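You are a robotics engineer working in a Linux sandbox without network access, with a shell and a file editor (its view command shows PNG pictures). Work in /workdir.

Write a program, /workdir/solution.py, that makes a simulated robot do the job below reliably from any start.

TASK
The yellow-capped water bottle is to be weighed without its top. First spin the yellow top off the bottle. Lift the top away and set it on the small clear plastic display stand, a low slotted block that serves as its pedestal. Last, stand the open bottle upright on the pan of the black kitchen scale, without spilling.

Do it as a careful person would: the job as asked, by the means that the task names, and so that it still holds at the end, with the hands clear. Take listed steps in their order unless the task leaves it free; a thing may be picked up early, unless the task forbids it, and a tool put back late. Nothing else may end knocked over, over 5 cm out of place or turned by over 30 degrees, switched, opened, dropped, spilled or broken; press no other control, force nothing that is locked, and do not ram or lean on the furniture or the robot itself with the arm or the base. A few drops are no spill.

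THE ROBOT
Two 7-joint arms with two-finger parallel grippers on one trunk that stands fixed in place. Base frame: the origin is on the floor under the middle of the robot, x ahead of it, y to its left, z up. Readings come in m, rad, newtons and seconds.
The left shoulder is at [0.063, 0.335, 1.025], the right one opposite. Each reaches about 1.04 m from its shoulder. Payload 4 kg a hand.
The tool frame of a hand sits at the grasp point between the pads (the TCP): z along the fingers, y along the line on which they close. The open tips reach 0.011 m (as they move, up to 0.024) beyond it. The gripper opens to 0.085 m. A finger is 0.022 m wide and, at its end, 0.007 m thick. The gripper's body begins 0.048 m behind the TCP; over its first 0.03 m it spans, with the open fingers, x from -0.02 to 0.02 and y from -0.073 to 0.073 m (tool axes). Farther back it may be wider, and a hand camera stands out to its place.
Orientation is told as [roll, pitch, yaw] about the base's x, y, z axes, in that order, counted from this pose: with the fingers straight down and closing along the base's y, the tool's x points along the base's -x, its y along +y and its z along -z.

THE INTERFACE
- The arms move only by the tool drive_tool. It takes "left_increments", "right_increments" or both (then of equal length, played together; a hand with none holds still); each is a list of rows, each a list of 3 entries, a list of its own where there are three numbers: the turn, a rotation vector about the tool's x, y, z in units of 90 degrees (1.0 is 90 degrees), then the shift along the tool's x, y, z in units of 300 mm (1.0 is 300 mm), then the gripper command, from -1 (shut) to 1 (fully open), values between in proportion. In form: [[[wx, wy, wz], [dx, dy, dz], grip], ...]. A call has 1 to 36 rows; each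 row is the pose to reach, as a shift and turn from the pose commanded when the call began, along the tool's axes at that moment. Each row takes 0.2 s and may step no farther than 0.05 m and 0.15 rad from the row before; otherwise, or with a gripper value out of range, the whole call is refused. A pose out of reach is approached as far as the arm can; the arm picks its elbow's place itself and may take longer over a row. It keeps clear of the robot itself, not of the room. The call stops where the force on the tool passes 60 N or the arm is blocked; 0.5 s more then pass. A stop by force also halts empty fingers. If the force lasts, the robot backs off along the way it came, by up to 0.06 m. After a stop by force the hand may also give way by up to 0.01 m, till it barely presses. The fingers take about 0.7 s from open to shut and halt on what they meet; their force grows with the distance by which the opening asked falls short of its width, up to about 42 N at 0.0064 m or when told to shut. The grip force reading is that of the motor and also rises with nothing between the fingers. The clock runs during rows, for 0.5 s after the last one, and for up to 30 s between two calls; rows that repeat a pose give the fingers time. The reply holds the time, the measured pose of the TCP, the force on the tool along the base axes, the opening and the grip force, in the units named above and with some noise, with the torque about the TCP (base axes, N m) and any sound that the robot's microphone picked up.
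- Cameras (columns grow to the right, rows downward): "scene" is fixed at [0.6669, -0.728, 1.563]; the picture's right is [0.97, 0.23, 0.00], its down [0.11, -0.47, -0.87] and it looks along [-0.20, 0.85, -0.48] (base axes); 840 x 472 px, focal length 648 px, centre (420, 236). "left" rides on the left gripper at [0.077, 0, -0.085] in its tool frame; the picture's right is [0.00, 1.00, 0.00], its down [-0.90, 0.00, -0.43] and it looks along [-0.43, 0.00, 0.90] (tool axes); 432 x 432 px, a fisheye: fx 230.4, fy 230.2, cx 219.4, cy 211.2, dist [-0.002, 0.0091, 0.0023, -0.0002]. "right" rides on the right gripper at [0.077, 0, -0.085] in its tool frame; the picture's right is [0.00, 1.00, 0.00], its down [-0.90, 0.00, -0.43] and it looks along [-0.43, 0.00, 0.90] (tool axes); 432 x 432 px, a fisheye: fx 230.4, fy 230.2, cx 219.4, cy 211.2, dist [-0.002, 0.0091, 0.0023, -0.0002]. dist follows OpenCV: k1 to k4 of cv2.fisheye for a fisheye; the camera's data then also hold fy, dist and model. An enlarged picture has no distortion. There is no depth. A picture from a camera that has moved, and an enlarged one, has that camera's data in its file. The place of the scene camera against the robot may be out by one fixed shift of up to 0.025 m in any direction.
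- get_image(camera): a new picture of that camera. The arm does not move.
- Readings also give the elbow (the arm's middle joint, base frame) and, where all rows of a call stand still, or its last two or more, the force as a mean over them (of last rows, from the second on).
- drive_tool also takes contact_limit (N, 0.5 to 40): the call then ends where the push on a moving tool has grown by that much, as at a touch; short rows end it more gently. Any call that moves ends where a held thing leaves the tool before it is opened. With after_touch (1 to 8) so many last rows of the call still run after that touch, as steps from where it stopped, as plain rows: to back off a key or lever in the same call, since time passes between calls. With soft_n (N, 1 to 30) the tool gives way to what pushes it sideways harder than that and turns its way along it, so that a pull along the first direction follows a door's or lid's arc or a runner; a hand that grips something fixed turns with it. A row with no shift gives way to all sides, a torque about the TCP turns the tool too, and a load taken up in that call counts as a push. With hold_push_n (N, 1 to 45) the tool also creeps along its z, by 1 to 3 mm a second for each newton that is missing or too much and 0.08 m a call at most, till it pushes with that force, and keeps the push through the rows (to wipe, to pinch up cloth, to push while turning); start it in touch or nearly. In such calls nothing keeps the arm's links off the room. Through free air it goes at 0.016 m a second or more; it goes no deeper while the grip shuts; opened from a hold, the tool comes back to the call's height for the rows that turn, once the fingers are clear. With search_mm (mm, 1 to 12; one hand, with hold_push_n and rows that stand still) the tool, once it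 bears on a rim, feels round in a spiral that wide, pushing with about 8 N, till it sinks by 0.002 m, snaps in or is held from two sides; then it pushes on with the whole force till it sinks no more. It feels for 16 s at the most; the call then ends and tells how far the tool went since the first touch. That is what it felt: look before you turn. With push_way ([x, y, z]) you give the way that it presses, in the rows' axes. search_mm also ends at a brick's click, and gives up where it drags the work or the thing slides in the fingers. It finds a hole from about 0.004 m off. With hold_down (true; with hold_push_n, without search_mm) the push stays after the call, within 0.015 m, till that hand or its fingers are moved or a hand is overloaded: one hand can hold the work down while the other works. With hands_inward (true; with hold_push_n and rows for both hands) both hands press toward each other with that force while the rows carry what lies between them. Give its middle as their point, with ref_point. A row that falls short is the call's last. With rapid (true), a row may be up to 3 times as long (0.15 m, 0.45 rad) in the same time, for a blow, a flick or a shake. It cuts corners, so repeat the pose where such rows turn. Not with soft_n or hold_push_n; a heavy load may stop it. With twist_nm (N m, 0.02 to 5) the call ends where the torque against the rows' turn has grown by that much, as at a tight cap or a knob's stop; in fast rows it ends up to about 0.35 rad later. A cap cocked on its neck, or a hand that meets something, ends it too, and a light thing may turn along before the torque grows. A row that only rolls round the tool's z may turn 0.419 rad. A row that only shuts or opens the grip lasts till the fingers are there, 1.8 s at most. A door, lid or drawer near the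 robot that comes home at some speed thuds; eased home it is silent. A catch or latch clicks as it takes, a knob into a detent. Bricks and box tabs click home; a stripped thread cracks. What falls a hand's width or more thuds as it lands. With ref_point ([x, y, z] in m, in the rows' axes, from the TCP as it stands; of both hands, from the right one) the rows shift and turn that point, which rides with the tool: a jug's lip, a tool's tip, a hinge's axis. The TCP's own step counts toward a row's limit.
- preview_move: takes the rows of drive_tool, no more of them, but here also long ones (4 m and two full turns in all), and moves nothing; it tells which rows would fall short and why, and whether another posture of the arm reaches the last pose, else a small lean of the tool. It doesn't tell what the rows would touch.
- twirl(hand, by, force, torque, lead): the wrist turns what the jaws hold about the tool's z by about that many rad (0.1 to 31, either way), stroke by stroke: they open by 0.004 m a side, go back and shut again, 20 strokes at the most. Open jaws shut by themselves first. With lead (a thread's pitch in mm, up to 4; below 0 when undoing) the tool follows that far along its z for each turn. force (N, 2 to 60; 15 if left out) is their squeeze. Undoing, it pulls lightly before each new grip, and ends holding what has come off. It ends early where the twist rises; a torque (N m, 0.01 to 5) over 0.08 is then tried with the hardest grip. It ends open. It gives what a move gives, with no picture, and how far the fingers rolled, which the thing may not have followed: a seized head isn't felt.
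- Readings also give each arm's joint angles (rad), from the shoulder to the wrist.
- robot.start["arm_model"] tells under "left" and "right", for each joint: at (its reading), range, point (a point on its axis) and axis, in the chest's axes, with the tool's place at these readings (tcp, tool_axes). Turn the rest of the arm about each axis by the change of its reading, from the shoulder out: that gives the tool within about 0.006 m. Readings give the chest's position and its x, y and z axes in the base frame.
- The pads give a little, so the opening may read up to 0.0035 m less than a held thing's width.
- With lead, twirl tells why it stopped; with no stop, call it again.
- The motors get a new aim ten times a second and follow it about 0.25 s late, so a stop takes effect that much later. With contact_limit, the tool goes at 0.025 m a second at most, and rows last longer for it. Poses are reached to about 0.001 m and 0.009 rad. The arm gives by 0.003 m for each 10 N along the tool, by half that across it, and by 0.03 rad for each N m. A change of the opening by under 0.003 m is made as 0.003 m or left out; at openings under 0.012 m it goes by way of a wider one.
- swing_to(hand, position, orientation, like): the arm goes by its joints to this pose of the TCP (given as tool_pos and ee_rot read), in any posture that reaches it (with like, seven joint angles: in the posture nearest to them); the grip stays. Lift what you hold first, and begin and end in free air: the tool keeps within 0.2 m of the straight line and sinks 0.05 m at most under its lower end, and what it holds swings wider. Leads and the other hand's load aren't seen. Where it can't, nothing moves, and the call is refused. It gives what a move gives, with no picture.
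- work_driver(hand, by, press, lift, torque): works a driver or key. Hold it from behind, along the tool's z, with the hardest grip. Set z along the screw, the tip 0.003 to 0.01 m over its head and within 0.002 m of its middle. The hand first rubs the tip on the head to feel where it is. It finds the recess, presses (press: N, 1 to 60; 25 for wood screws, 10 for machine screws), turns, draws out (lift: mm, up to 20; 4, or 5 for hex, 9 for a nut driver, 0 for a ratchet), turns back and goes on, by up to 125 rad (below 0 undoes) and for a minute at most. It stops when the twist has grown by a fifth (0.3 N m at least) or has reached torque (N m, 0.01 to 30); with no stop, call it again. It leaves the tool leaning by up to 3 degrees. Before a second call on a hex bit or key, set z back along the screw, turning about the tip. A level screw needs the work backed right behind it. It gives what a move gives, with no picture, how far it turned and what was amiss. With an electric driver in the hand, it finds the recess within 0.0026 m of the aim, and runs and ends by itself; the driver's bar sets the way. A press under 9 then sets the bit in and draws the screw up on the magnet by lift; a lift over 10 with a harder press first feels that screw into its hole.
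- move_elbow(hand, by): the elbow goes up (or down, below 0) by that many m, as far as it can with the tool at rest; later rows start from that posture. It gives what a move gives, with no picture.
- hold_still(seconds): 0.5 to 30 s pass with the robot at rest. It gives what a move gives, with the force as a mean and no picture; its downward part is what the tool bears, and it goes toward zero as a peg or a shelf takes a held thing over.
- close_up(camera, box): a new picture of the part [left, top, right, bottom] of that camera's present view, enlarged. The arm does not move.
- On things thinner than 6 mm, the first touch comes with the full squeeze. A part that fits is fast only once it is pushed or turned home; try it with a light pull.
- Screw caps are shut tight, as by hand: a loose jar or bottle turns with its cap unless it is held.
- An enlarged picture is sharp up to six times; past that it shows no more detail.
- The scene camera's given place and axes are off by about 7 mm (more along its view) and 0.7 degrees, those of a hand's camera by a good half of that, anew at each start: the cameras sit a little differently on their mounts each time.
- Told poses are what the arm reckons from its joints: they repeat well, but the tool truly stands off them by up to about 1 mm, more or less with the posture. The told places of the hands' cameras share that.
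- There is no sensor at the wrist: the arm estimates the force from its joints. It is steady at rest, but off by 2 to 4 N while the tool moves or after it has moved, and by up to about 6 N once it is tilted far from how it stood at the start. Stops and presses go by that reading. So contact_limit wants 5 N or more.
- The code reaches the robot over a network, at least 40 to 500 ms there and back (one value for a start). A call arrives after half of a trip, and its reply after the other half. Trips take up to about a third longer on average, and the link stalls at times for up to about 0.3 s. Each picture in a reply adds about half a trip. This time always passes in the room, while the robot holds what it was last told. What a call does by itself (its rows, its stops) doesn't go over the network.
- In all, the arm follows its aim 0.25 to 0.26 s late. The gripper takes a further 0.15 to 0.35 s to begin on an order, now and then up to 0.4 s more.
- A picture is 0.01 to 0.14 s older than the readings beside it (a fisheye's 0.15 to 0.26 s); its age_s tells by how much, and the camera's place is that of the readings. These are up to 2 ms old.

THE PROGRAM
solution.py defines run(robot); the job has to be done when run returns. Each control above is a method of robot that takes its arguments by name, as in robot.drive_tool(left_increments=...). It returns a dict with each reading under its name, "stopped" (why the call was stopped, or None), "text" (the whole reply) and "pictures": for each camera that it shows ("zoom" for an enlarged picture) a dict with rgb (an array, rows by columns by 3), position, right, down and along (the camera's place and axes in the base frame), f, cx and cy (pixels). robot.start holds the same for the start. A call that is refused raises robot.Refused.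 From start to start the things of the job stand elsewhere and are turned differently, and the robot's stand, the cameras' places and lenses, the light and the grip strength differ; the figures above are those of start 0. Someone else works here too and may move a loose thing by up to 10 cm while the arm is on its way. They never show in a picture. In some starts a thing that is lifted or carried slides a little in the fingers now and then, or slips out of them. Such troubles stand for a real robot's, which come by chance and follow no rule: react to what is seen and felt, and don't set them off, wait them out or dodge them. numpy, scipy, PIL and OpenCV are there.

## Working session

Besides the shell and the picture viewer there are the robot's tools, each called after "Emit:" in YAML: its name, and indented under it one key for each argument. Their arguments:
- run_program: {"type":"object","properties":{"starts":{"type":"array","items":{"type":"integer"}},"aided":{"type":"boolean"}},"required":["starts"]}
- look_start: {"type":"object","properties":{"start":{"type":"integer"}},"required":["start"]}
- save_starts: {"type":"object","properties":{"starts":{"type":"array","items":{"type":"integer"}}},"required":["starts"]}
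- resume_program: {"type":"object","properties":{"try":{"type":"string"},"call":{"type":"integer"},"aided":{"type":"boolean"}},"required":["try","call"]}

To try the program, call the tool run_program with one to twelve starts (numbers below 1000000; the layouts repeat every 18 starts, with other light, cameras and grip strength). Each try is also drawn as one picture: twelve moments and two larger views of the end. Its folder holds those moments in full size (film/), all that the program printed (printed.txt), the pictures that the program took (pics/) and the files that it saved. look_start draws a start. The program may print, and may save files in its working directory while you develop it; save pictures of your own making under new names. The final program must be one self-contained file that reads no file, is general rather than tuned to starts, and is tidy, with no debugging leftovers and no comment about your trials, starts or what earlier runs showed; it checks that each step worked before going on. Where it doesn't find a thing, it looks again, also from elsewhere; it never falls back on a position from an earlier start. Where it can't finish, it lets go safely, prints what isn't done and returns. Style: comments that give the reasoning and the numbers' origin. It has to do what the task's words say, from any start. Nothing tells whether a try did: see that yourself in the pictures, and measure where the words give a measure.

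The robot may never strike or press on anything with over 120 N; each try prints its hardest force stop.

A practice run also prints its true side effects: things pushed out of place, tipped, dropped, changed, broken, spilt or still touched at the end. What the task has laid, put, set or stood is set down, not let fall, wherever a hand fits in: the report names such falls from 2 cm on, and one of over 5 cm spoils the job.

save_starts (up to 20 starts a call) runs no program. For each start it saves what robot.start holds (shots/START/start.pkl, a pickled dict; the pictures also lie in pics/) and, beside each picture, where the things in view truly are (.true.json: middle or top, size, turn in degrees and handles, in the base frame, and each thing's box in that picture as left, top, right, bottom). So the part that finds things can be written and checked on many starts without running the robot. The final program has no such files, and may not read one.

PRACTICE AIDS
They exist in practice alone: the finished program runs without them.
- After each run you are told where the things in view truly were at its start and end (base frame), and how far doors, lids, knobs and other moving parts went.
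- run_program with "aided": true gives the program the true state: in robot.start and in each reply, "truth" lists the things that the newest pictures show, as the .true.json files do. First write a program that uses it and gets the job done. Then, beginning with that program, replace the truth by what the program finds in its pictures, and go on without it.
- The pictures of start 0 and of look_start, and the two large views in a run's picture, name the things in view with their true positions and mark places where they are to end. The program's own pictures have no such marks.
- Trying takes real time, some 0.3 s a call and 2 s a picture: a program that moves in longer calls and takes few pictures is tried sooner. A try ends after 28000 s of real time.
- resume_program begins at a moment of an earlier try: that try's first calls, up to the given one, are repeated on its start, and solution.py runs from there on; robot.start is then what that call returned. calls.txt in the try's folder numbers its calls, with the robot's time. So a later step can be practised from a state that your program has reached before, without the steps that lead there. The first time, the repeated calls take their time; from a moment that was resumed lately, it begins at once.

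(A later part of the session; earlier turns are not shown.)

```bash
cd /workdir; cat src/b_vision.py
```

```text
# -------------------------------------------------------------------------------------- vision

class Grid:
    """Square cells on a level plane: rows run along x, columns along y."""

    def __init__(self, low, high, cell):
        self.low, self.cell = np.array(low[:2], float), cell
        self.xy = np.dstack(np.meshgrid(np.arange(low[0], high[0], cell),
                                        np.arange(low[1], high[1], cell), indexing="ij"))
        self.shape = self.xy.shape[:2]

    @classmethod
    def ahead(cls, cell):
        """All that the arms can work on in front of the robot."""
        return cls((0.30, -0.55), (1.06, 0.50), cell)

    @classmethod
    def around(cls, point, reach, cell):
        return cls(point[:2] - reach, point[:2] + reach, cell)

    def points(self, z):
        return np.dstack([self.xy, np.full(self.shape, z)])

    def index(self, point):
        cell = np.rint((np.asarray(point)[..., :2] - self.low) / self.cell).astype(int)
        return tuple(np.moveaxis(np.clip(cell, 0, np.array(self.shape) - 1), -1, 0))

    def distances(self, point):
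        return np.linalg.norm(self.xy - point[:2], axis=2)

    def blur(self, image, length):
        return cv2.GaussianBlur(image.astype(np.float32), (0, 0), length / self.cell)

    def smooth(self, image, weight, length):
        """The weighted mean of image around each cell."""
        return self.blur(image * weight, length) / (self.blur(weight, length) + 1e-3)


class View:
    """A fisheye picture from a hand, with the pixels that the given balls don't hide."""

    def __init__(self, picture, arm, balls):
        self.rgb, self.arm = picture["rgb"], arm
        self.focal = np.array([picture["f"], picture["fy"]])
        self.centre = np.array([picture["cx"], picture["cy"]]) - 0.5    # pixel middles
        self.dist = picture["dist"]
        self.told_pos = np.array(picture["position"])
        self.told_rot = Rotation.from_matrix(np.column_stack(
            [picture["right"], picture["down"], picture["along"]])).as_matrix()
        self.correct(arm.mount_error)
        rows, columns = np.indices(self.rgb.shape[:2])
        self.pixels = np.dstack([columns, rows]).astype(float)
        self.clear = np.ones(rows.shape, np.uint8)
        self.hide(balls)

    def correct(self, error):
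        """Shift and turn the camera, along its own axes, by the error of its mount."""
        self.pos = self.told_pos + self.told_rot @ error[:3]
        self.rot = self.told_rot @ turned(error[3:])

    def hide(self, balls):
        rays = self.rays(self.pixels[::2, ::2])
        clear = rays @ self.rot[:, 2] > np.cos(0.98)    # the lens's circle ends just beyond
        for ball in balls:
            way = ball[:3] - self.pos
            if norm(way) > ball[3] + 0.015:             # else it is the camera's own housing
                clear &= rays @ way < np.sqrt(way @ way - ball[3] ** 2)
        self.clear &= cv2.resize(clear.astype(np.uint8), self.rgb.shape[1::-1],
                                 interpolation=cv2.INTER_NEAREST)

    def bent(self, angle):
        return angle * (1 + sum(k * angle ** (2 * n + 2) for n, k in enumerate(self.dist)))

    def project(self, points):
        local = (points - self.pos) @ self.rot
        out = np.linalg.norm(local[..., :2], axis=-1, keepdims=True) + 1e-12
        angle = self.bent(np.arctan2(out, local[..., 2:]))
        return local[..., :2] / out * angle * self.focal + self.centre

    def rays(self, pixels):
        flat = (pixels - self.centre) / self.focal
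        angle = out = np.linalg.norm(flat, axis=-1, keepdims=True) + 1e-12
        for _ in range(3):
            angle = angle - (self.bent(angle) - out)
        return np.concatenate([flat / out * np.sin(angle), np.cos(angle)], axis=-1) @ self.rot.T

    def meet(self, rays, z):
        """Where rays from the camera meet the level plane at z."""
        return self.pos + rays * (z - self.pos[2]) / rays[..., 2:]

    def top(self, grid, z):
        """The picture laid out on the plane at z as log colours, and where it shows that plane."""
        pixels = self.project(grid.points(z)).astype(np.float32)
        colours = cv2.remap(self.rgb, pixels, None, cv2.INTER_LINEAR, None, cv2.BORDER_REPLICATE)
        seen = cv2.remap(self.clear, pixels, None, cv2.INTER_NEAREST) > 0
        return np.log(colours + np.float32(3)), seen

    def counter_colour(self, z):
        """Log colour of the bare counter: that of the commonest hue among the cells in view."""
        grid = Grid.ahead(0.005)
        colours, seen = self.top(grid, z)
        colours = grid.blur(colours, 0.005)[seen & (colours.max(axis=2) < np.log(250))]
        if len(colours) < 100:
            return np.full(3, np.log(128))
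        tint = colours[:, 1] - colours[:, 0]
        order = np.argsort(tint)
        quarter = len(order) // 4
        first = np.argmin(tint[order[quarter:]] - tint[order[:-quarter]])
        return colours[order[first:first + quarter]].mean(axis=0)


class Surface:
    """One view's verdict on each cell of a plane, from its colour against the bare counter's.

    Log colour ratios don't depend on the exposure, and taking the counter's off removes the
    colour cast. The stand is 0.03 greener than the counter, against a grain of about 0.004.
    """

    def __init__(self, view, grid, z, counter_z):
        colours, seen = view.top(grid, z)
        self.seen = seen & (colours.max(axis=2) < np.log(253))      # glare tells nothing
        colours = grid.blur(colours, grid.cell) - view.counter_colour(counter_z)
        tint = colours[..., 1] - colours[..., 0]
        blue = colours[..., 2] - colours[..., 1]
        light = colours.mean(axis=2)
        # Shadows and the lamp's sheen change slowly: follow them on the cells that look bare.
        bare = self.seen & (np.abs(tint) < 0.012) & (np.abs(blue) < 0.04) & (np.abs(light) < 0.5)
        tint = tint - grid.smooth(tint, bare, 0.03)
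        shade = grid.smooth(light, bare, 0.03)
        light = light - shade
        grey = (light > -0.3) & (np.abs(blue) < 0.07)
        self.bare = self.seen & grey & (light < 0.3) & (np.abs(grid.blur(tint, 0.003)) < 0.014)
        self.stand = np.clip(tint / 0.03, -0.3, 1.5) * (grey & (np.abs(tint) < 0.08))
        # The stand stays bright in a hand's shadow, but less so than paper, which has its tint.
        self.white = light + np.minimum(shade, 0) > 0.42
        self.black = (light < -0.45) & (np.abs(tint) < 0.2) & (np.abs(blue) < 0.2)
        self.display = (tint > 0.07) & (np.abs(light) < 0.6) & (blue < 0)


def pooled(surfaces, name):
    """The mean of one verdict over the views that see each cell, and where any of them does."""
    count = sum(surface.seen.astype(np.float32) for surface in surfaces)
    total = sum(getattr(surface, name) * surface.seen.astype(np.float32) for surface in surfaces)
    return total / np.maximum(count, 1), count > 0


def along_across(xy, middle, yaw):
    offset = xy - middle[:2]
    return offset @ heading(yaw)[:2], offset @ heading(yaw + np.pi / 2)[:2]


def fit_rectangle(grid, evidence, seen, size, ridge=0.0):
    """Middle, yaw and quality (1 at best) of the rectangle that the evidence fills and ends at.

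    It is the least-squares match of a pattern that is 1 inside, by ridge more along its middle
    line, with a charge for evidence in a band around it.
    """
    def pattern(xy, middle, yaw):
        along, across = (np.abs(v) for v in along_across(xy, middle, yaw))
        depth = np.minimum(size[0] / 2 - along, size[1] / 2 - across)
        inside, outer, rib = (np.clip(0.5 + v / (2 * grid.cell), 0, 1)
                              for v in (depth, depth + 0.012, 0.0075 - across))
        shape = inside * (1 + ridge * rib)
        return (2 * shape - (outer - inside)) / area, shape ** 2 / area

    area = size[0] * size[1] / grid.cell ** 2
    seen = seen.astype(np.float32)
    evidence = (evidence * seen).astype(np.float32)
    half = int((norm(size) / 2 + 0.02) / grid.cell)
    stencil = np.moveaxis(np.mgrid[-half:half + 1, -half:half + 1], 0, -1) * grid.cell
    guesses = []
    for yaw in np.arange(0, np.pi, np.pi / 18):
        gain, cost = pattern(stencil, np.zeros(2), yaw)
        score = (cv2.filter2D(evidence, -1, gain, borderType=cv2.BORDER_CONSTANT)
                 - cv2.filter2D(seen, -1, cost, borderType=cv2.BORDER_CONSTANT))
        best = np.unravel_index(score.argmax(), score.shape)
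        guesses.append((score[best], *grid.xy[best], yaw))
    guess = np.array(max(guesses)[1:])
    near = grid.distances(guess) < norm(size) / 2 + 0.03
    xy, evidence, seen = grid.xy[near], evidence[near], seen[near]

    def misfit(trial):
        gain, cost = pattern(xy, trial, trial[2])
        return cost @ seen - gain @ evidence

    simplex = guess + np.vstack([np.zeros(3), np.diag([2 * grid.cell, 2 * grid.cell, 0.06])])
    fit = optimize.minimize(misfit, guess, method="Nelder-Mead",
                            options={"initial_simplex": simplex, "xatol": 1e-4})
    return fit.x[:2], fit.x[2], -fit.fun


def find_stand(views, grid, counter_z):
    """The middle of the stand's top and the way its ridges run, or None."""
    surfaces = [Surface(view, grid, counter_z + STAND_PLATE, counter_z) for view in views]
    for surface in surfaces:
        surface.seen &= ~surface.white      # paper, or the lamp mirrored in the stand's plate
    middle, yaw, quality = fit_rectangle(grid, *pooled(surfaces, "stand"), STAND_SIZE, ridge=0.3)
    return (at_height(middle, counter_z + STAND_TOP), yaw) if quality > 0.4 else None


def find_scale(views, counter_z):
    """The middle of the scale's top and the way from its display to its pan, or None."""
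    grid = Grid.ahead(0.004)
    surfaces = [Surface(view, grid, counter_z + SCALE_TOP, counter_z) for view in views]
    black, seen = pooled(surfaces, "black")
    display = pooled(surfaces, "display")[0]
    middle, yaw, quality = fit_rectangle(grid, black, seen, SCALE_SIZE)
    along, across = along_across(grid.xy, middle, yaw)
    window = (np.abs(np.abs(along) - DISPLAY_SHIFT) < 0.02) & (np.abs(across) < 0.035)
    if (display * np.sign(along))[window].sum() > 0:
        yaw += np.pi
    return (at_height(middle, counter_z + SCALE_TOP), yaw) if quality > 0.4 else None


# A yellow patch: the ray to its middle, its level width and its height at range 1, the direction
# in which it is narrowest, and its spread that way against the other.
Mark = namedtuple("Mark", "ray width height narrow_way roundness")


def yellow_marks(view, counter_z):
    """The yellow patches in a view.

    Against the counter's colour the cap has over twice as much green as blue, and little more
    red than green; wood and cardboard are redder and less deep.
    """
    balance = view.counter_colour(counter_z)
    red, green, blue = np.moveaxis((view.rgb + 8.0) / np.exp(balance - balance.mean()), 2, 0)
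    yellow = (green > 1.8 * blue) & (red > 0.95 * green) & (red < 1.46 * green)
    labels, count = ndimage.label(ndimage.binary_dilation(
        ndimage.binary_opening(yellow, np.ones((3, 3))), iterations=3))
    marks = []
    for label in range(1, count + 1):
        patch = labels == label
        # Blur mixes colours in proportion, so the true edge is where the yellow has halved.
        patch &= green - blue > np.percentile((green - blue)[patch & yellow], 30) / 2
        rays = view.rays(view.pixels[patch])
        if len(rays) < 20:
            continue
        ahead = rays.mean(axis=0) / norm(rays.mean(axis=0))
        across = np.cross(ahead, UP + 1e-6)
        sides = np.array([across, np.cross(ahead, across)]) / norm(across)
        flat = rays @ sides.T / (rays @ ahead)[:, None]
        low, high = flat.min(axis=0), flat.max(axis=0)
        ray = ahead + (low + high) / 2 @ sides
        _, spreads, ways = np.linalg.svd(flat - flat.mean(axis=0), full_matrices=False)
        marks.append(Mark(ray / norm(ray), *2 * np.sin(np.arctan((high - low) / 2)),
                          ways[1] @ sides, spreads[1] / spreads[0]))
    return marks


def caps_at(view, z, counter_z):
    """Each yellow patch that is as large as the cap on the plane at z, after its place there."""
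    found = []
    for mark in yellow_marks(view, counter_z):
        place = view.meet(mark.ray, z)
        size = (place - view.pos) @ mark.ray / CAP_DIAMETER
        if max(mark.width, mark.height) * size > 0.75 and mark.width * size < 1.25:
            found.append((place, mark))
    return found


def find_cap(views, z, counter_z):
    """The place on the plane at z where most views see the cap, or None."""
    places = np.array([place for view in views for place, _ in caps_at(view, z, counter_z)])
    if not len(places):
        return None
    together = cdist(places, places) < 0.025
    agreed = places[together[together.sum(axis=1).argmax()]]
    return np.median(agreed, axis=0) if len(agreed) >= min(len(views), 2) else None


def rough_height(views):
    """The counter's height to about 0.01: the plane on which the views agree best."""
    grid = Grid.ahead(0.008)

    def agreement(z):
        tops = []
        for view in views:
            colours, seen = view.top(grid, z)
            grey = colours.mean(axis=2)
            tops.append((grid.smooth(grey, seen, 0.008) - grid.smooth(grey, seen, 0.03)) * seen)
        return sum((a * b).sum() / (norm(a) * norm(b) + 1e-6) for a, b in combinations(tops, 2))

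    return max(np.arange(0.75, 1.02, 0.01), key=agreement)


def match_speckles(views, z):
    """Pixel pairs (view, pixels, view, pixels) that show the same speckles of the counter."""
    grid = Grid.ahead(0.0015)
    half, slack = 14, 16        # cells: a patch 0.04 wide, sought 0.024 to each side
    reach = half + slack
    tops = []
    for view in views:
        colours, seen = view.top(grid, z)
        grey = colours.mean(axis=2)
        # Edges belong to raised things or the counter's end, and would pull the match off.
        even = seen & (np.abs(grid.blur(grey, 0.003) - grid.blur(grey, 0.0135)) < 0.09)
        tops.append((view, grid.blur(grey, 0.0013) - grid.blur(grey, 0.005),
                     ndimage.minimum_filter(even, 2 * half + 1)))
    lattice = np.zeros(grid.shape, bool)
    lattice[reach:-reach:half, reach:-reach:half] = True
    pairs = []
    for (one, first, first_even), (other, second, second_even) in combinations(tops, 2):
        found = []
        for r, c in np.argwhere(lattice & first_even & second_even):
            score = cv2.matchTemplate(second[r - reach:r + reach + 1, c - reach:c + reach + 1],
                                      first[r - half:r + half + 1, c - half:c + half + 1],
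                                      cv2.TM_CCOEFF_NORMED)
            _, best, _, (j, i) = cv2.minMaxLoc(score)
            if best > 0.55 and 0 < min(i, j) and max(i, j) < 2 * slack:
                peak = [(a - b) / (2 * (a - 2 * best + b) - 1e-9) for a, b in (
                    (score[i - 1, j], score[i + 1, j]), (score[i, j - 1], score[i, j + 1]))]
                shift = (np.array([i, j]) - slack + peak) * grid.cell
                found.append([at_height(grid.xy[r, c], z), at_height(grid.xy[r, c] + shift, z)])
        if len(found) >= 8:
            found = np.array(found)
            pairs.append((one, one.project(found[:, 0]), other, other.project(found[:, 1])))
    return pairs


def calibrate(arms, views, pairs, z):
    """Fit both cameras' mount errors and the counter's height so that matched speckles meet.

    Gives the height, and the speckles that then do meet: they surely lie on the counter.
    """
    spread = np.tile([0.004, 0.004, 0.01] + [0.007] * 3, 2)     # the mounts' errors as told

    def ends(guess):
        for k, arm in enumerate(arms):
            arm.mount_error = guess[6 * k:6 * k + 6]
        for view in views:
            view.correct(view.arm.mount_error)
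        return [(one.meet(one.rays(a), guess[12]), other.meet(other.rays(b), guess[12]))
                for one, a, other, b in pairs]

    def misfit(guess):
        # Each pair of views shares its poses' error of 0.001, so it counts as ten matches.
        gaps = [(a - b)[:, :2].ravel() / 0.001 * np.sqrt(10 / len(a)) for a, b in ends(guess)]
        return np.concatenate(gaps + [guess[:12] / spread, [(guess[12] - z) / 0.02]])

    fit = optimize.least_squares(misfit, np.append(np.zeros(12), z), loss="soft_l1", x_scale=0.003)
    sure = np.vstack([a[np.linalg.norm(a - b, axis=1) < 0.002] for a, b in ends(fit.x)])
    crowd = (cdist(sure, sure) < 0.045).sum(axis=1)     # a lone match may be one by chance
    return fit.x[12], sure[crowd >= 4, :2]
```

```bash
cd /workdir; cat src/c_plan.py
```

```text
# ------------------------------------------------------------------------------------ planning

def on_scale(xy, scale, margin=0.0):
    along, across = along_across(xy, *scale)
    return np.maximum(np.abs(along) - SCALE_SIZE[0] / 2, np.abs(across) - SCALE_SIZE[1] / 2) < margin


def pan_of(scale):
    return scale[0] + PAN_SHIFT * heading(scale[1])


def way_in(foot, rot):
    return [(foot + height * UP - short * rot[:, 2], rot) for short, height in WAY_IN]


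def way_down(arm, point, closing_yaw, counter_z, least_lean=0.0):
    """The capper's poses high over a cap's middle at point and at it, closing along closing_yaw."""
    camera_yaw = arm.bearing(point) + wrap(2 * (closing_yaw - arm.bearing(point)) + np.pi) / 2
    return [arm.over(each, camera_yaw, least_lean)
            for each in (at_height(point, counter_z + CAP_TRAVEL), point)]


def way_to_stand(arm, stand, counter_z, cap_lean=0.0):
    """The fingers close across the ridges: that centres the cap the way it could tip off.

    A cap that was picked up with a leant hand comes down level only with that same lean.
    """
    seat = at_height(stand[0], counter_z + STAND_TOP + CAP_HEIGHT / 2)
    if cap_lean > SLIGHT_LEAN:
        return way_down(arm, seat, arm.bearing(seat) + np.pi / 2, counter_z, cap_lean)
    return way_down(arm, seat, stand[1] + np.pi / 2, counter_z)


def swept(arm, poses):
    """The balls of a capper that goes straight from each of these poses to the next."""
    steps = [step for pair in zip(poses, poses[1:]) for step in line(*pair, 0.04, 0.5)]
    balls = arm.balls_along(poses[:1] + steps, CAP_WIDTH)
    if balls is None:
        raise Trouble(f"the way is beyond the {arm.name} arm's reach")
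    return balls


def cheapest_path(cost, start, goal):
    """Rows and columns of the cells on the cheapest way between two cells."""
    ids = np.arange(cost.size).reshape(cost.shape)
    links = [(ids[:-1], ids[1:], 1), (ids[:, :-1], ids[:, 1:], 1),
             (ids[:-1, :-1], ids[1:, 1:], 2 ** 0.5), (ids[:-1, 1:], ids[1:, :-1], 2 ** 0.5)]
    graph = sum(sparse.csr_matrix(((cost.flat[a] + cost.flat[b]).ravel() * length,
                                   (a.ravel(), b.ravel())), (cost.size, cost.size))
                for a, b, length in links)
    before = sparse.csgraph.dijkstra(graph, False, ids[goal], return_predecessors=True)[1]
    path = [ids[start]]
    while before[path[-1]] >= 0:
        path.append(before[path[-1]])
    return np.unravel_index(path, cost.shape)


class Counter:
    """A map of the counter: where it is bare, and how far each cell is from a tall thing."""

    def __init__(self, views, z, sure, foot, scale):
        self.z = z
        self.grid = grid = Grid.ahead(0.005)
        underfoot = grid.distances(foot) < BOTTLE_RADIUS + 0.015
        # The floor can look just like the counter; matched speckles show how far the counter goes.
        corners = np.column_stack(grid.index(np.vstack([sure, grid.xy[underfoot]]))[::-1])
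        self.inside = cv2.fillConvexPoly(np.zeros(grid.shape, np.uint8),
                                         cv2.convexHull(corners.astype(np.int32)), 1) > 0
        bare = pooled([Surface(view, grid, z, z) for view in views], "bare")[0]
        self.bare = self.inside & ((grid.blur(bare, 0.005) > 0.55) | underfoot)
        # A cell 0.06 above the counter is empty if some view sees bare counter through it.
        raised = [Surface(view, grid, z + 0.06, z) for view in views]
        tall = self.inside & ~self.bare & ~on_scale(grid.xy, scale, 0.02)
        tall &= sum(surface.seen.astype(int) for surface in raised) >= 2
        tall &= np.max([grid.blur(surface.bare, 0.005) for surface in raised], axis=0) < 0.8
        self.room = ndimage.distance_transform_edt(~tall) * grid.cell

    def heights(self, stand, scale):
        """The highest thing under a bottle at each cell. Unknown low things count as 0.025."""
        heights = np.where(self.bare, 0.0, 0.025)
        heights[on_scale(self.grid.xy, scale, 0.02) & ~self.bare] = SCALE_TOP
        heights[on_scale(self.grid.xy, scale)] = SCALE_TOP
        heights[self.grid.distances(stand[0]) < norm(STAND_SIZE) / 2] = STAND_TOP + CAP_HEIGHT
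        half = round((BOTTLE_RADIUS + 0.01) / self.grid.cell)
        disc = np.hypot(*np.ogrid[-half:half + 1, -half:half + 1]) <= half
        return ndimage.maximum_filter(heights, footprint=disc)

    def bare_spots(self, heights, near):
        """Places 0.015 apart with room for the bottle, the nearest first."""
        spots = self.grid.points(self.z)[::3, ::3][heights[::3, ::3] == 0]
        return sorted(spots, key=lambda spot: norm(spot - near))

    def overlap(self, balls):
        """How far these balls come within 0.015 of a tall thing, which counts as 0.11 high."""
        low = balls[balls[:, 2] - balls[:, 3] < self.z + 0.11]
        return np.max(low[:, 3] + 0.015 - self.room[self.grid.index(low)], initial=0.0)

    def bare_share(self, point, yaw, offsets):
        """The share of bare counter in a strip as wide as a finger, at these offsets along yaw."""
        places = [point + along * heading(yaw) + across * heading(yaw + np.pi / 2)
                  for along in offsets for across in (-0.011, 0.0, 0.011)]
        return self.bare[self.grid.index(places)].mean()

    def way_to_cap(self, arm, cap):
        """The way down to a lying cap on which the hand and its open tips have the most room."""
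        across = arm.bearing(cap) + np.pi / 2
        way = way_down(arm, cap, across, self.z)
        if lean_of(way[1][1]) > SLIGHT_LEAN:
            return way          # closing any other way, one tip would end higher than the other
        options = []
        for turn in np.linspace(-1.5, 1.5, 13):
            way = way_down(arm, cap, across + turn, self.z)
            cost = 0.05 * abs(turn) + 20 * self.overlap(swept(arm, way))
            cost -= self.bare_share(cap, across + turn, (-0.04, -0.03, 0.03, 0.04))
            options.append((cost, way))
        return min(options, key=lambda option: option[0])[1]

    def holds(self, arm, foot):
        """Each way to hold a bottle at foot from the side, as (cost, slant, the arm's balls).

        The hand must be able to come and go. It costs to near a tall thing or the trunk.
        """
        found = []
        least = arm.least_slant(foot)
        for slant in np.arange(least or -0.45, least + 0.8, 0.15):
            poses = way_in(foot, arm.slanted(foot, slant))
            balls = arm.balls_along(poses, FULL_WIDTH)
            if balls is None or clearance(balls, TRUNK) < 0.02:
                continue
            found.append((0.05 * abs(slant - 0.1) + 10 * self.overlap(balls), slant,
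                          arm.balls_along(poses[-1:], FULL_WIDTH)))
        return found

    def best_hold(self, arm, foot):
        """The cost and the slant of the cheapest hold."""
        holds = self.holds(arm, foot)
        if not holds:
            raise Trouble(f"the {arm.name} hand cannot hold a bottle at {foot.round(2)}")
        return min(hold[:2] for hold in holds)

    def best_spot(self, holder, foot, heights, capper_way, capper=None):
        """Cost, place and slant of a bare spot near foot, out of the capper's way if possible.

        With capper given, that hand must reach 0.06 above the bottle there, fingers straight down.
        """
        best = (np.inf, None, None)
        for spot in [foot] + self.bare_spots(heights, foot):
            carry = 0.0 if spot is foot else 0.1 + norm(spot - foot)
            if carry > best[0]:
                break
            above = spot + (CAP_TOP + 0.06) * UP
            if capper and not capper.posture(above, hanging_hand(capper.bearing(spot))):
                continue
            for cost, slant, balls in self.holds(holder, spot):
                gap = clearance(np.vstack([balls, bottle_balls(spot)]), capper_way)
                cost += carry + 10 * np.clip(0.04 - gap, 0, 0.06)
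                if cost < best[0]:
                    best = (cost, spot, slant)
        if best[1] is None:
            raise Trouble("no bare spot for the bottle is within reach")
        return best

    def route(self, arm, start, goal, stand, scale):
        """Places for the bottle's foot from above start to above goal, low over all it passes."""
        grid = self.grid
        heights = self.heights(stand, scale)
        cost = 1 + 100 * heights + 20 * ~self.inside + 20 * (grid.distances(stand[0]) < 0.085)
        # The bottle keeps off the scale's keys, and with the hand behind it, off tall things.
        along = along_across(grid.xy, *scale)[0]
        cost += 10 * (on_scale(grid.xy, scale, BOTTLE_RADIUS) & (along < 0.045 - DISPLAY_SHIFT))
        outward = (grid.xy - arm.shoulder[:2]) / grid.distances(arm.shoulder)[..., None]
        for behind in (0.0, 0.1, 0.2):
            cost += 200 * np.maximum(0.08 - self.room[grid.index(grid.xy - behind * outward)], 0)
        path = grid.xy[cheapest_path(cost, grid.index(start), grid.index(goal))]
        path = np.vstack([start[:2], ndimage.gaussian_filter1d(path, 3, 0, mode="nearest")[2:-1:2],
                          goal[:2]])
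        # It rises and sinks at 45 degrees before and after a higher stretch.
        z = np.max(heights[grid.index(path)] - cdist(path, path), axis=1)
        return np.column_stack([path, self.z + z + CARRY_GAP])
```

```bash
cd /workdir; sed -n 1,330p src/d_job.py
```

```text
# ----------------------------------------------------------------------------------- the robot

class Hands:
    """Checked moves and looks of both arms."""

    def __init__(self, robot):
        self.robot = robot
        self.arms = [Arm(name, robot.start) for name in ("left", "right")]

    def call(self, control, **arguments):
        """Run a control and take over its readings; gives why it stopped, or None."""
        try:
            reply = getattr(self.robot, control)(**arguments)
        except self.robot.Refused as refusal:
            raise Trouble(f"{control} was refused: {refusal}") from refusal
        for arm in self.arms:
            arm.read(reply)
        return reply["stopped"]

    def drive(self, arm, poses, **options):
        grip = 2 * arm.asked_width / FULL_WIDTH - 1
        for first in range(0, len(poses), 36):
            rows = [[(turn_between(arm.rot, rot) / (np.pi / 2)).tolist(),
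                     (arm.rot.T @ (pos - arm.pos) / 0.3).tolist(), grip]
                    for pos, rot in poses[first:first + 36]]
            stopped = self.call("drive_tool", **{arm.name + "_increments": rows}, **options)
            if stopped:
                return stopped
        return None

    def move(self, arm, pos, rot=None, step=0.04, **options):
        """Go straight to a pose. The last row is repeated, so a picture after it is at rest."""
        goal = (pos, arm.rot if rot is None else rot)
        for _ in range(2):
            stopped = self.drive(arm, line(arm.pose, goal, step, 0.12) + [goal], **options)
            if arm.is_at(*goal):
                return
        raise Trouble(f"the {arm.name} hand did not get to {pos.round(2)}: {stopped}")

    def swing(self, arm, pos, rot):
        """Go by the joints to a high pose, in the posture with the elbow up."""
        posture = arm.posture(pos, rot)
        if posture is None:
            raise Trouble(f"the {arm.name} hand does not reach {pos.round(2)}")
        with warnings.catch_warnings():
            warnings.simplefilter("ignore")     # a level hand has many equal sets of angles
            angles = Rotation.from_matrix(rot @ FINGERS_DOWN).as_euler("xyz")
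        stopped = self.call("swing_to", hand=arm.name, position=pos.tolist(),
                            orientation=angles.tolist(), like=posture[0].tolist())
        if not arm.is_at(pos, rot):
            raise Trouble(f"the {arm.name} hand did not swing to {pos.round(2)}: {stopped}")

    def grip(self, arm, width):
        arm.asked_width = width
        self.drive(arm, [arm.pose])

    def touch_down(self, arm, z, within):
        """Lower the tool till it bears on something; tells whether that was near the height z.

        6 N is just over the force reading's error. A stop too high is tried again from a little
        above, since the reading alone can cause one.
        """
        for _ in range(3):
            poses = line(arm.pose, (at_height(arm.pos, z - within - 0.005), arm.rot), 0.004, 1)
            touched = self.drive(arm, poses, contact_limit=6)
            if arm.pos[2] < z + within:
                return bool(touched) and arm.pos[2] > z - within
            self.move(arm, arm.pos + 0.004 * UP)
        return False

    def look(self, arm):
        picture = self.robot.get_image(camera=arm.name)["pictures"][arm.name]
        return View(picture, arm, np.vstack([each.balls_now() for each in self.arms]))


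# ------------------------------------------------------------------------------------- the job

class Job(Hands):
    """The steps of the job, and what is known about its things."""

    def __init__(self, robot):
        super().__init__(robot)
        self.holder, self.capper = self.arms
        self.counter = self.stand = self.scale = None
        self.foot = None            # where the bottle's foot is
        self.mark = MARK_SHUT       # how far its yellow part is seen above that
        self.opened = False
        self.hanging = False        # whether it is off the counter
        self.slide = 0.0            # how far it has moved in the fingers since it was lifted
        self.slant = 0.0            # of the holder
        self.cap_lean = 0.0         # of the capper when it took the cap
        self.to_do = ["unscrew the cap", "set the cap on the stand", "stand the bottle on the scale"]

    def work(self):
        self.survey()
        self.share_out()
        self.take_bottle()
        self.bring_bottle(*self.work_spot(self.holder, self.capper)[1:])
        self.get_cap()
        del self.to_do[0]
        self.set_cap()
        del self.to_do[0]
        self.weigh()
        self.check_end()

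    # Finding things

    def survey(self):
        """Map the counter from above, with more lookouts for as long as a thing is missing.

        The lookouts' different tilts tell a camera's error along its view from the counter's height.
        """
        views = []
        for lookout in (NEAR_LOOKOUT, SIDE_LOOKOUT):
            for arm in self.arms:
                self.swing(arm, *arm.lookout(*lookout))
            views += [self.look(arm) for arm in self.arms]
        for lookout in FAR_LOOKOUTS:
            for arm in self.arms:
                for each in (lookout, REST):
                    self.swing(arm, *arm.lookout(*each))
                    views.append(self.look(arm))
            z = rough_height(views)
            pairs = match_speckles(views, z)
            if not pairs:
                continue
            z, sure = calibrate(self.arms, views, pairs, z)
            cap = find_cap(views, z + MARK_SHUT, z)
            if cap is None:
                continue
            self.foot = at_height(cap, z)
            for view in views:
                view.hide(bottle_balls(self.foot))
            self.stand, self.scale = find_stand(views, Grid.ahead(0.002), z), find_scale(views, z)
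            if self.stand and self.scale:
                self.counter = Counter(views, z, sure, self.foot, self.scale)
                return
        raise Trouble("the bottle, the stand and the scale were not all found")

    def look_past_bottle(self, arm):
        view = self.look(arm)
        view.hide(bottle_balls(self.foot))
        return view

    def seek(self, arm, find, what):
        """Look from one lookout after another with a raised hand, till find(views) succeeds."""
        views = []
        for lookout in [SIDE_LOOKOUT] + FAR_LOOKOUTS + [REST]:
            pose = arm.lookout(*lookout)
            other = self.capper if arm is self.holder else self.holder
            if clearance(arm.balls_along([pose], FULL_WIDTH), other.balls_now()) < 0.05:
                continue
            self.swing(arm, *pose)
            views.append(self.look(arm))
            found = find(views) if len(views) > 1 else None
            if found is not None:
                return found
        raise Trouble(f"{what} is nowhere to be seen")

    def sight_mark(self):
        """The place of the bottle's yellow part as the holder sees it, or None.

        Seen from well above, its known height gives the range; from the side, its width does.
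        """
        view = self.look(self.holder)
        expected = self.foot + self.mark * UP
        found = []
        for mark in yellow_marks(view, self.counter.z):
            reach = (RING_DIAMETER if self.opened else CAP_DIAMETER) / mark.width
            place = view.pos + reach * mark.ray
            if mark.ray[2] < -0.35:
                place = view.meet(mark.ray, expected[2])
            # From above, as little as the ring's near arc may show.
            if (0.4 < norm(place - view.pos) / reach < 1.3 and abs(place[2] - expected[2]) < 0.06
                    and norm(place - expected) < 0.2):
                found.append(place)
        return min(found, key=lambda place: norm(place - expected), default=None)

    def stand_has_moved(self, view):
        """Look for the stand near its place. Within 0.007, one view only confirms the survey's."""
        z = self.counter.z
        # It can have been moved by 0.1, and reaches 0.04 from its middle.
        stand = find_stand([view], Grid.around(self.stand[0], 0.16, 0.0015), z)
        if stand is None:
            self.stand = self.seek(self.capper, lambda views: find_stand(
                views, Grid.ahead(0.002), z), "the stand")
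            return True
        if norm((stand[0] - self.stand[0])[:2]) < 0.007 and np.cos(
                2 * (stand[1] - self.stand[1])) > 0.9:
            return False
        self.stand = stand
        return True

    def scale_has_moved(self):
        """Look for the scale with both hands. Within 0.015, that only confirms the survey's."""
        z = self.counter.z
        scale = find_scale([self.look_past_bottle(arm) for arm in self.arms], z)
        if scale is None:
            scale = self.seek(self.capper, lambda views: find_scale(views, z), "the scale")
            self.swing(self.capper, *self.capper.lookout(*REST))
        if norm((pan_of(scale) - pan_of(self.scale))[:2]) < 0.015:
            return False
        self.scale = scale
        return True

    def support(self, point):
        """The point laid on the scale or the counter, whichever is under it."""
        return at_height(point, self.counter.z + SCALE_TOP * on_scale(point[:2], self.scale))

    def heights(self):
        return self.counter.heights(self.stand, self.scale)

    # Planning

    def work_spot(self, holder, capper):
        way = swept(capper, way_to_stand(capper, self.stand, self.counter.z))
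        return self.counter.best_spot(holder, self.foot, self.heights(), way, capper)

    def share_out(self):
        """Choose which hand holds the bottle and which takes the cap.

        Costs count in metres of carrying. A leant capper sets the cap down on its edge, so each
        0.1 rad of lean counts as 0.5.
        """
        options = []
        for holder, capper in (self.arms, self.arms[::-1]):
            try:
                lean = lean_of(way_to_stand(capper, self.stand, self.counter.z)[1][1])
                cost = 5 * lean + self.work_spot(holder, capper)[0]
                cost += sum(self.counter.best_hold(holder, place)[0]
                            for place in (self.foot, pan_of(self.scale)))
            except Trouble:
                continue
            options.append((cost, holder, capper))
        if not options:
            raise Trouble("neither hand reaches all that it would have to")
        _, self.holder, self.capper = min(options, key=lambda option: option[0])

    # The holder

    def holds_bottle(self):
        return self.holder.asked_width == 0 and self.holder.width > 0.045

    def take_bottle(self):
        """Come down in front of the bottle and close on it; start over if it is moved."""
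        arm = self.holder
        for attempt in range(5):
            in_front = norm(arm.pos - way_in(self.foot, arm.rot)[IN_FRONT][0]) < 0.04
            if in_front and attempt == 0:
                rot, first = arm.rot, IN_FRONT
            else:
                self.slant = self.counter.best_hold(arm, self.foot)[1]
                rot, first = arm.slanted(self.foot, self.slant), 0
                high = way_in(self.foot, rot)[0][0]
                if arm.rot[2, 2] < -0.3:
                    self.swing(arm, high + 0.05 * UP, rot)
                else:
                    self.move(arm, at_height(arm.pos, high[2]))
            if self.approach(rot, first):
                self.grip(arm, 0.0)
                if self.holds_bottle():
                    self.slide = 0.0
                    return
                self.let_go()
        raise Trouble("the bottle could not be gripped")

    def approach(self, rot, first):
        """Follow the way in, with a look at each step; False if the bottle is not as thought."""
        arm = self.holder
        for step in range(first, len(WAY_IN) - 1):
            self.move(arm, *way_in(self.foot, rot)[step], step=0.025)
            place = self.sight_mark()
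            if place is None:
                self.move(arm, at_height(arm.pos, self.foot[2] + WAY_IN[0][1] + 0.03))
                self.foot = self.support(self.seek(arm, lambda views: find_cap(
                    views, self.foot[2] + self.mark, self.counter.z), "the standing bottle"))
                return False
            shift = rot.T @ (place - self.foot)
            self.foot = self.support(place)
            # The tips keep 0.03 off the bottle till they are level; then 0.01 is left on each side.
            if norm(shift[1:]) > 0.04 or (step >= IN_FRONT and abs(shift[1]) > 0.012):
                return False
        self.move(arm, *way_in(self.foot, rot)[-1], step=0.01)
        return True

    def let_go(self):
        arm = self.holder
        self.grip(arm, FULL_WIDTH)
        self.foot, self.hanging = self.support(self.foot), False
        self.move(arm, arm.pos - 0.07 * arm.rot[:, 2], step=0.015)

    def seat_bottle(self):
        """See to it that the standing bottle is held, upright and at the right height."""
        if self.holds_bottle() and self.slide < 0.004:
            return
        if self.holder.asked_width == 0:
            self.let_go()
        self.take_bottle()

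    def check_bottle(self):
        """See where the held bottle is. While it stands, that gauges the height of its mark."""
        place = self.sight_mark()
        if place is None or not self.holds_bottle():
            raise Slipped("the bottle left the hand")
        if not self.hanging:
            self.mark = place[2] - self.support(place)[2]
        self.foot = place - self.mark * UP

    def carry(self, goal, slant):
        """Lift the bottle, carry it to just above goal, and see after each 0.08 how it sits.

        If it has slid by 0.01, the pads near its tapering shoulder or it leans by 6 degrees: then
        the carry ends at the next bare spot.
        """
        arm = self.holder
        if not self.hanging:
            self.seat_bottle()
        self.check_bottle()
        route = self.counter.route(arm, self.foot, goal, self.stand, self.scale)
        rots = [arm.slanted(place, each) for place, each in
                zip(route, np.linspace(self.slant, slant, len(route)))]
        poses = [(self.foot, arm.rot)] + list(zip(route, rots))
        # 0.012 a row is 0.06 m/s: the water hardly stirs.
        lift, *legs = [line(*pair, 0.012, 0.05) for pair in zip(poses, poses[1:])]
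        poses = sum(legs, [])
        seated = in_hand = arm.rot.T @ (self.foot - arm.pos)
        self.hanging = True
        for part in [lift] + [poses[first:first + 8] for first in range(0, len(poses), 8)]:
            part = [(place - rot @ in_hand, rot) for place, rot in part]
```

```bash
cd /workdir; sed -n 331,640p src/d_job.py
```

```text
            stopped = self.drive(arm, part + part[-1:])
            self.foot = arm.pos + arm.rot @ in_hand
            self.slant = arm.slant(self.foot)
            self.check_bottle()
            if norm(arm.pos - part[-1][0]) > CARRY_GAP:
                raise Trouble(f"the bottle could not be carried on: {stopped}")
            in_hand = arm.rot.T @ (self.foot - arm.pos)
            self.slide = norm(in_hand - seated)
            if self.slide > 0.01 and self.heights()[self.counter.grid.index(self.foot)] == 0:
                return

    def set_down(self):
        """Lower the bottle by touch. It hangs on if that comes at the wrong height."""
        arm = self.holder
        support = self.support(self.foot)
        if self.touch_down(arm, arm.pos[2] - self.foot[2] + support[2], within=0.007):
            self.foot, self.hanging = support, False
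        else:
            self.move(arm, arm.pos + CARRY_GAP * UP, step=0.01)

    def bring_bottle(self, goal, slant, to_pan=False):
        """Stand the bottle at goal, still held. If it slides or slips out, take it anew."""
        for _ in range(8):
            if not self.hanging and norm((goal - self.foot)[:2]) < 0.015 and (
                    to_pan or abs(slant - self.slant) < 0.1):
                return
            try:
                self.carry(goal, slant)
                if to_pan and self.scale_has_moved():
                    goal = pan_of(self.scale)
                    slant = self.counter.best_hold(self.holder, goal)[1]
                else:
                    self.set_down()
            except Slipped:
                self.let_go()
        raise Trouble("the bottle could not be stood where it should")

    def weigh(self):
        """Stand the bottle on the pan, let go, and see that it stands there by itself."""
        self.scale_has_moved()
        for _ in range(3):
            pan = pan_of(self.scale)
            self.bring_bottle(pan, self.counter.best_hold(self.holder, pan)[1], to_pan=True)
            self.let_go()
            self.scale_has_moved()
            place = self.sight_mark()
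            if place is None:
                break
            self.foot = self.support(place)
            if norm((place - pan_of(self.scale))[:2]) < 0.03:
                self.clear_holder()
                return
        raise Trouble("the bottle is not seen upright on the pan")

    def clear_holder(self):
        arm = self.holder
        if arm.asked_width == 0:
            self.let_go()
        if arm.pos[2] < self.foot[2] + WAY_IN[1][1]:
            self.move(arm, way_in(self.foot, arm.rot)[1][0])

    # The capper

    def holds_cap(self):
        return self.capper.asked_width == 0 and self.capper.width > 0.008

    def rest_capper(self):
        arm = self.capper
        high = self.counter.z + CAP_TRAVEL
        if arm.pos[2] < high:
            self.move(arm, *arm.over(at_height(arm.pos + CAP_BEYOND * arm.rot[:, 2], high),
                                     arm.camera_yaw), step=0.025)
        self.move(arm, *arm.lookout(*REST))

    def make_way(self, poses):
        """Carry the bottle aside if it or its holder is where the capper has to go."""
        way = swept(self.capper, poses)
        if clearance(self.holder_balls(), way) < 0.005:
            self.rest_capper()
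            self.bring_bottle(*self.counter.best_spot(self.holder, self.foot, self.heights(),
                                                      way)[1:])
        if clearance(self.holder_balls(), way) < -0.01:     # the balls are about that generous
            raise Trouble("the bottle could not be taken out of the other hand's way")

    def holder_balls(self):
        return np.vstack([self.holder.balls_now(), bottle_balls(self.foot)])

    def get_cap(self):
        """Get the cap into the capper's fingers: off the neck, or from where it has fallen."""
        for _ in range(6):
            if self.holds_cap():
                return
            self.seat_bottle()
            if not self.opened or self.cap_on_neck():
                self.uncap()
            else:
                self.fetch_cap()
        raise Trouble("the cap could not be taken")

    def cap_on_neck(self):
        """Whether the holder sees yellow as high as the cap's top: it may fall back on the neck."""
        view = self.look(self.holder)
        for mark in yellow_marks(view, self.counter.z):
            reach = norm((self.foot - view.pos)[:2]) / norm(mark.ray[:2])
            top = view.pos + reach * (mark.ray + mark.height / 2 * UP) - self.foot
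            if norm(top[:2]) < 0.02 and top[2] > CAP_TOP:
                return True
        return False

    def uncap(self):
        """One go at spinning the cap off the held bottle and lifting it clear of the neck."""
        arm, z = self.capper, self.counter.z
        bearing = arm.bearing(self.foot)
        self.grip(arm, FULL_WIDTH)
        # Looks from opposite sides cancel the camera's errors. The second side is the one from
        # which the wrist has the most room to turn the cap loose.
        places = []
        for yaw in (bearing + 1.3, bearing - 1.3):
            self.move(arm, self.foot + (CAP_TOP + 0.05) * UP, hanging_hand(yaw))
            places += [place for place, _ in caps_at(self.look(arm), z + MARK_SHUT, z)
                       if norm((place - self.foot)[:2]) < 0.03]
        if len(places) != 2:
            return
        self.foot = at_height(np.mean(places, axis=0), z)
        # The grip on a cap 0.013 high wants a better height than pictures give: touch its top.
        self.grip(arm, 0.0)
        self.move(arm, self.foot + (CAP_TOP + 0.045) * UP)
        touched = self.touch_down(arm, z + CAP_TOP + TIP_SHUT, within=0.014)
        top = at_height(self.foot, arm.pos[2] - TIP_SHUT)
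        self.move(arm, arm.pos + 0.008 * UP)
        self.grip(arm, CAP_WIDTH)
        grasp = (top + (CAP_BEYOND - CAP_HEIGHT / 2) * UP, arm.rot)
        if touched and not self.drive(arm, line(arm.pose, grasp, 0.005, 1), contact_limit=10):
            if self.opened:
                self.grip(arm, 0.0)     # it has only fallen back on the neck
            else:
                self.counter.z = self.foot[2] = top[2] - CAP_TOP
                self.spin_off()
        self.move(arm, at_height(arm.pos, self.counter.z + CAP_TRAVEL + CAP_BEYOND), step=0.005,
                  contact_limit=15)
        # The wrist may be wound up by over half a turn: the next move must not go the short way.
        self.drive(arm, line(arm.pose, (arm.pos, arm.rot @ turned([0, 0, -0.9 * arm.roll])), 1, 0.2))
        self.cap_lean = 0.0

    def spin_off(self):
        """The thread's pitch is 3 mm, and 15 rad is more than it takes to run out."""
        arm = self.capper
        self.call("twirl", hand=arm.name, by=-15, force=30, torque=2.0, lead=-3)
        if arm.width < 0.037:           # the jaws end open unless the cap has come off
            arm.asked_width, self.opened, self.mark = 0.0, True, MARK_OPEN

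    def look_down(self, point, camera_yaw):
        """Look with the capper's camera straight above point."""
        arm = self.capper
        pose = arm.over(at_height(point - CAMERA_OUT * heading(camera_yaw),
                                  self.counter.z + CAP_TRAVEL), camera_yaw)
        self.make_way([pose])
        self.move(arm, *pose)
        return self.look_past_bottle(arm)

    def sight_cap(self):
        """Find the loose cap; gives its middle, and the way of its axis if it is on its edge."""
        arm, z = self.capper, self.counter.z
        self.rest_capper()
        cap = self.seek(arm, lambda views: find_cap(views, z + CAP_HEIGHT, z), "the cap")
        self.counter.bare &= self.counter.grid.distances(cap) > 0.02
        view = self.look_down(cap, arm.bearing(cap))
        axis = None
        for place, mark in caps_at(view, cap[2], z):
            if norm(place - cap) < 0.04:
                cap = place
                if mark.roundness < 0.7:        # on its edge it is 0.4 as wide as long
                    axis = np.arctan2(mark.narrow_way[1], mark.narrow_way[0])
        return self.support(cap) + CAP_HEIGHT / 2 * UP, axis

    def fetch_cap(self):
        """One go at picking the cap up from where it lies, or at tipping it flat first."""
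        arm = self.capper
        self.grip(arm, CAP_WIDTH)
        cap, axis = self.sight_cap()
        high, (pos, rot) = way = (self.counter.way_to_cap(arm, cap) if axis is None else
                                  way_down(arm, cap, axis, self.counter.z))
        self.make_way(way)
        halfway = line(*way, 0.14, 1)[0]
        self.move(arm, *high)
        self.move(arm, *halfway, step=0.025)
        # From there on the hand may meet other things. Then its tips feel what the cap lies on.
        self.drive(arm, line(arm.pose, (pos + 0.025 * UP, rot), 0.005, 0.1), contact_limit=8)
        if self.touch_down(arm, pos[2], within=0.02):
            if axis is None:
                self.pinch_cap(STAND_PLATE * (norm(cap - self.stand[0]) < 0.07))
            else:
                self.tip_cap(cap, axis)
        self.move(arm, *halfway, step=0.015)
        self.move(arm, *high, step=0.03)

    def pinch_cap(self, step):
        """Close on the cap, with the tips 0.002 over a step beside it: they come 0.003 forward."""
        arm = self.capper
        self.move(arm, arm.pos + (step + 0.005) * UP)
        self.grip(arm, 0.0)
        self.cap_lean = lean_of(arm.rot)
        if abs(arm.width - CAP_DIAMETER) > 0.005:
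            self.grip(arm, CAP_WIDTH)

    def tip_cap(self, cap, axis):
        """With the cap on its edge between the fingers, push its upper half to the freer side."""
        arm = self.capper
        yaw = max(axis, axis + np.pi, key=lambda each: self.counter.bare_share(
            cap, each, (0.025, 0.035, 0.045)))
        self.move(arm, arm.pos + 0.02 * UP, step=0.01)
        # The pad has 0.021 to go to the cap, which tips once its top has moved by about 0.013.
        self.drive(arm, line(arm.pose, (arm.pos + 0.045 * heading(yaw), arm.rot), 0.005, 1),
                   contact_limit=8)

    def set_cap(self):
        """Set the cap on the stand's ridges by touch, and see that it has stayed there."""
        arm = self.capper
        for attempt in range(8):
            self.get_cap()
            high, (pos, rot) = way = way_to_stand(arm, self.stand, self.counter.z, self.cap_lean)
            self.make_way(way)
            self.move(arm, *high, step=0.03)
            if not self.holds_cap() or self.stand_has_moved(self.look_past_bottle(arm)):
                continue
            self.move(arm, pos + 0.022 * UP, rot, step=0.025)
            # Beside the stand it would touch 0.014 lower. If the stand is seen in place again, it
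            # is the cap that has slid in the fingers, so more is allowed.
            released = self.holds_cap() and self.touch_down(arm, pos[2], min(
                0.009 + 0.003 * attempt, 0.015))
            if released:
                self.grip(arm, CAP_WIDTH)
            self.move(arm, pos + 0.02 * UP, step=0.008)
            self.move(arm, *high, step=0.03)
            if released and self.cap_sits():
                self.rest_capper()
                return
        raise Trouble("the cap could not be set on the stand")

    def cap_sits(self):
        """Whether the cap's middle is over the ridges. The lamp's sheen can hide it from one look."""
        arm, z = self.capper, self.counter.z
        for second_look in (False, True):
            view = (self.look_down(self.stand[0], arm.camera_yaw) if second_look else
                    self.look_past_bottle(arm))
            for cap, _ in caps_at(view, z + STAND_TOP + CAP_HEIGHT / 2, z):
                # Found in the same picture, the stand shares the camera's errors with the cap.
                view.hide([np.append(cap, 0.019)])
                stand = find_stand([view], Grid.around(cap, 0.07, 0.0015), z) or self.stand
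                along, across = along_across(cap[:2], *stand)
                if abs(along) < 0.02 and abs(across) < 0.006:
                    return True
        return False

    # The end

    def check_end(self):
        """See that the cap is still on the stand, from elsewhere if the holder hides it."""
        arm, z = self.capper, self.counter.z
        seat = at_height(self.stand[0], z + STAND_TOP + CAP_HEIGHT / 2)

        def find(views):
            return next((cap for view in views for cap, _ in caps_at(view, seat[2], z)
                         if norm(cap - seat) < 0.025), None)

        self.to_do = ["set the cap on the stand"]
        if find([self.look(arm)]) is None:
            self.seek(arm, find, "the cap on the stand")

    def give_up(self):
        """Set down what the hands hold, and take them clear."""
        for step in (self.put_cap_aside, self.rest_capper, self.put_bottle_down):
            try:
                step()
            except Trouble as trouble:
                print(f"While letting go, {trouble}.")

    def put_cap_aside(self):
        if not self.holds_cap():
            return
        arm, z = self.capper, self.counter.z
        spots = self.counter.bare_spots(self.heights(), at_height(arm.pos, z))
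        for spot in (spot for spot in spots if 0.35 < arm.distance(spot) < 0.6):
            high, (pos, rot) = way = way_down(arm, spot + CAP_HEIGHT / 2 * UP,
                                              arm.bearing(spot) + np.pi / 2, z, self.cap_lean)
            if clearance(self.holder_balls(), swept(arm, way)) > 0.02:
                self.rest_capper()
                self.move(arm, *high)
                self.move(arm, pos + 0.03 * UP, rot, step=0.025)
                self.touch_down(arm, pos[2], within=0.015)
                self.grip(arm, CAP_WIDTH)
                return

    def put_bottle_down(self):
        if self.hanging:
            self.touch_down(self.holder, self.counter.z + GRIP_HEIGHT, within=0.04)
        self.clear_holder()


def run(robot):
    job = Job(robot)
    try:
        job.work()
    except Trouble as trouble:
        if job.counter:
            job.give_up()
        print(f"Stopped because {trouble}. Not done: {'; '.join(job.to_do)}.")
```

Emit:
resume_program:
  try: "010_start31"
  call: 82
  aided: true

```text
start 31: the program ran to its end; ended at 280 s after 37 calls; force stops 0; side effects: bottle/cap was dropped, not set down; picture: runs/013_start31/film.png
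truly, at the start (base frame, m): water bottle middle [0.575, -0.103, 1.016], turned 124.0 degrees; lid middle [0.575, -0.103, 1.12], turned 124.0 degrees; slotted display stand middle [0.594, -0.016, 0.917], turned 174.0 degrees; kitchen scale pan top [0.896, 0.139, 0.928], turned -90.0 degrees; index card middle [0.57, 0.27, 0.911], turned 180.0 degrees; ink pad middle [0.608, -0.33, 0.918], turned -90.0 degrees
truly, at the end (base frame, m): water bottle middle [0.464, -0.323, 1.016], turned 132.0 degrees; lid middle [0.557, -0.26, 0.926], turned 93.0 degrees; slotted display stand middle [0.594, -0.016, 0.917], turned 174.0 degrees; kitchen scale pan top [0.896, 0.139, 0.928], turned -90.0 degrees; ink pad middle [0.608, -0.33, 0.918], turned -90.0 degrees; index card middle [0.57, 0.27, 0.911], turned 180.0 degrees; microfibre cloth middle [0.579, -0.652, 0.913], its own corners [[0.45, -0.511, 0.913], [0.437, -0.771, 0.913], [0.7, -0.787, 0.913], [0.713, -0.527, 0.913]], 100% lying open
truly, parts that move: kitchen scale tare button slides from 0 (shut) to 2 (open) mm: -0 at the start, -0 to -0 on the way, -0 at the end
ring from above: None
Stopped because the standing bottle is nowhere to be seen. Not done: unscrew the cap; set the cap on the stand; stand the bottle on the scale.
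```

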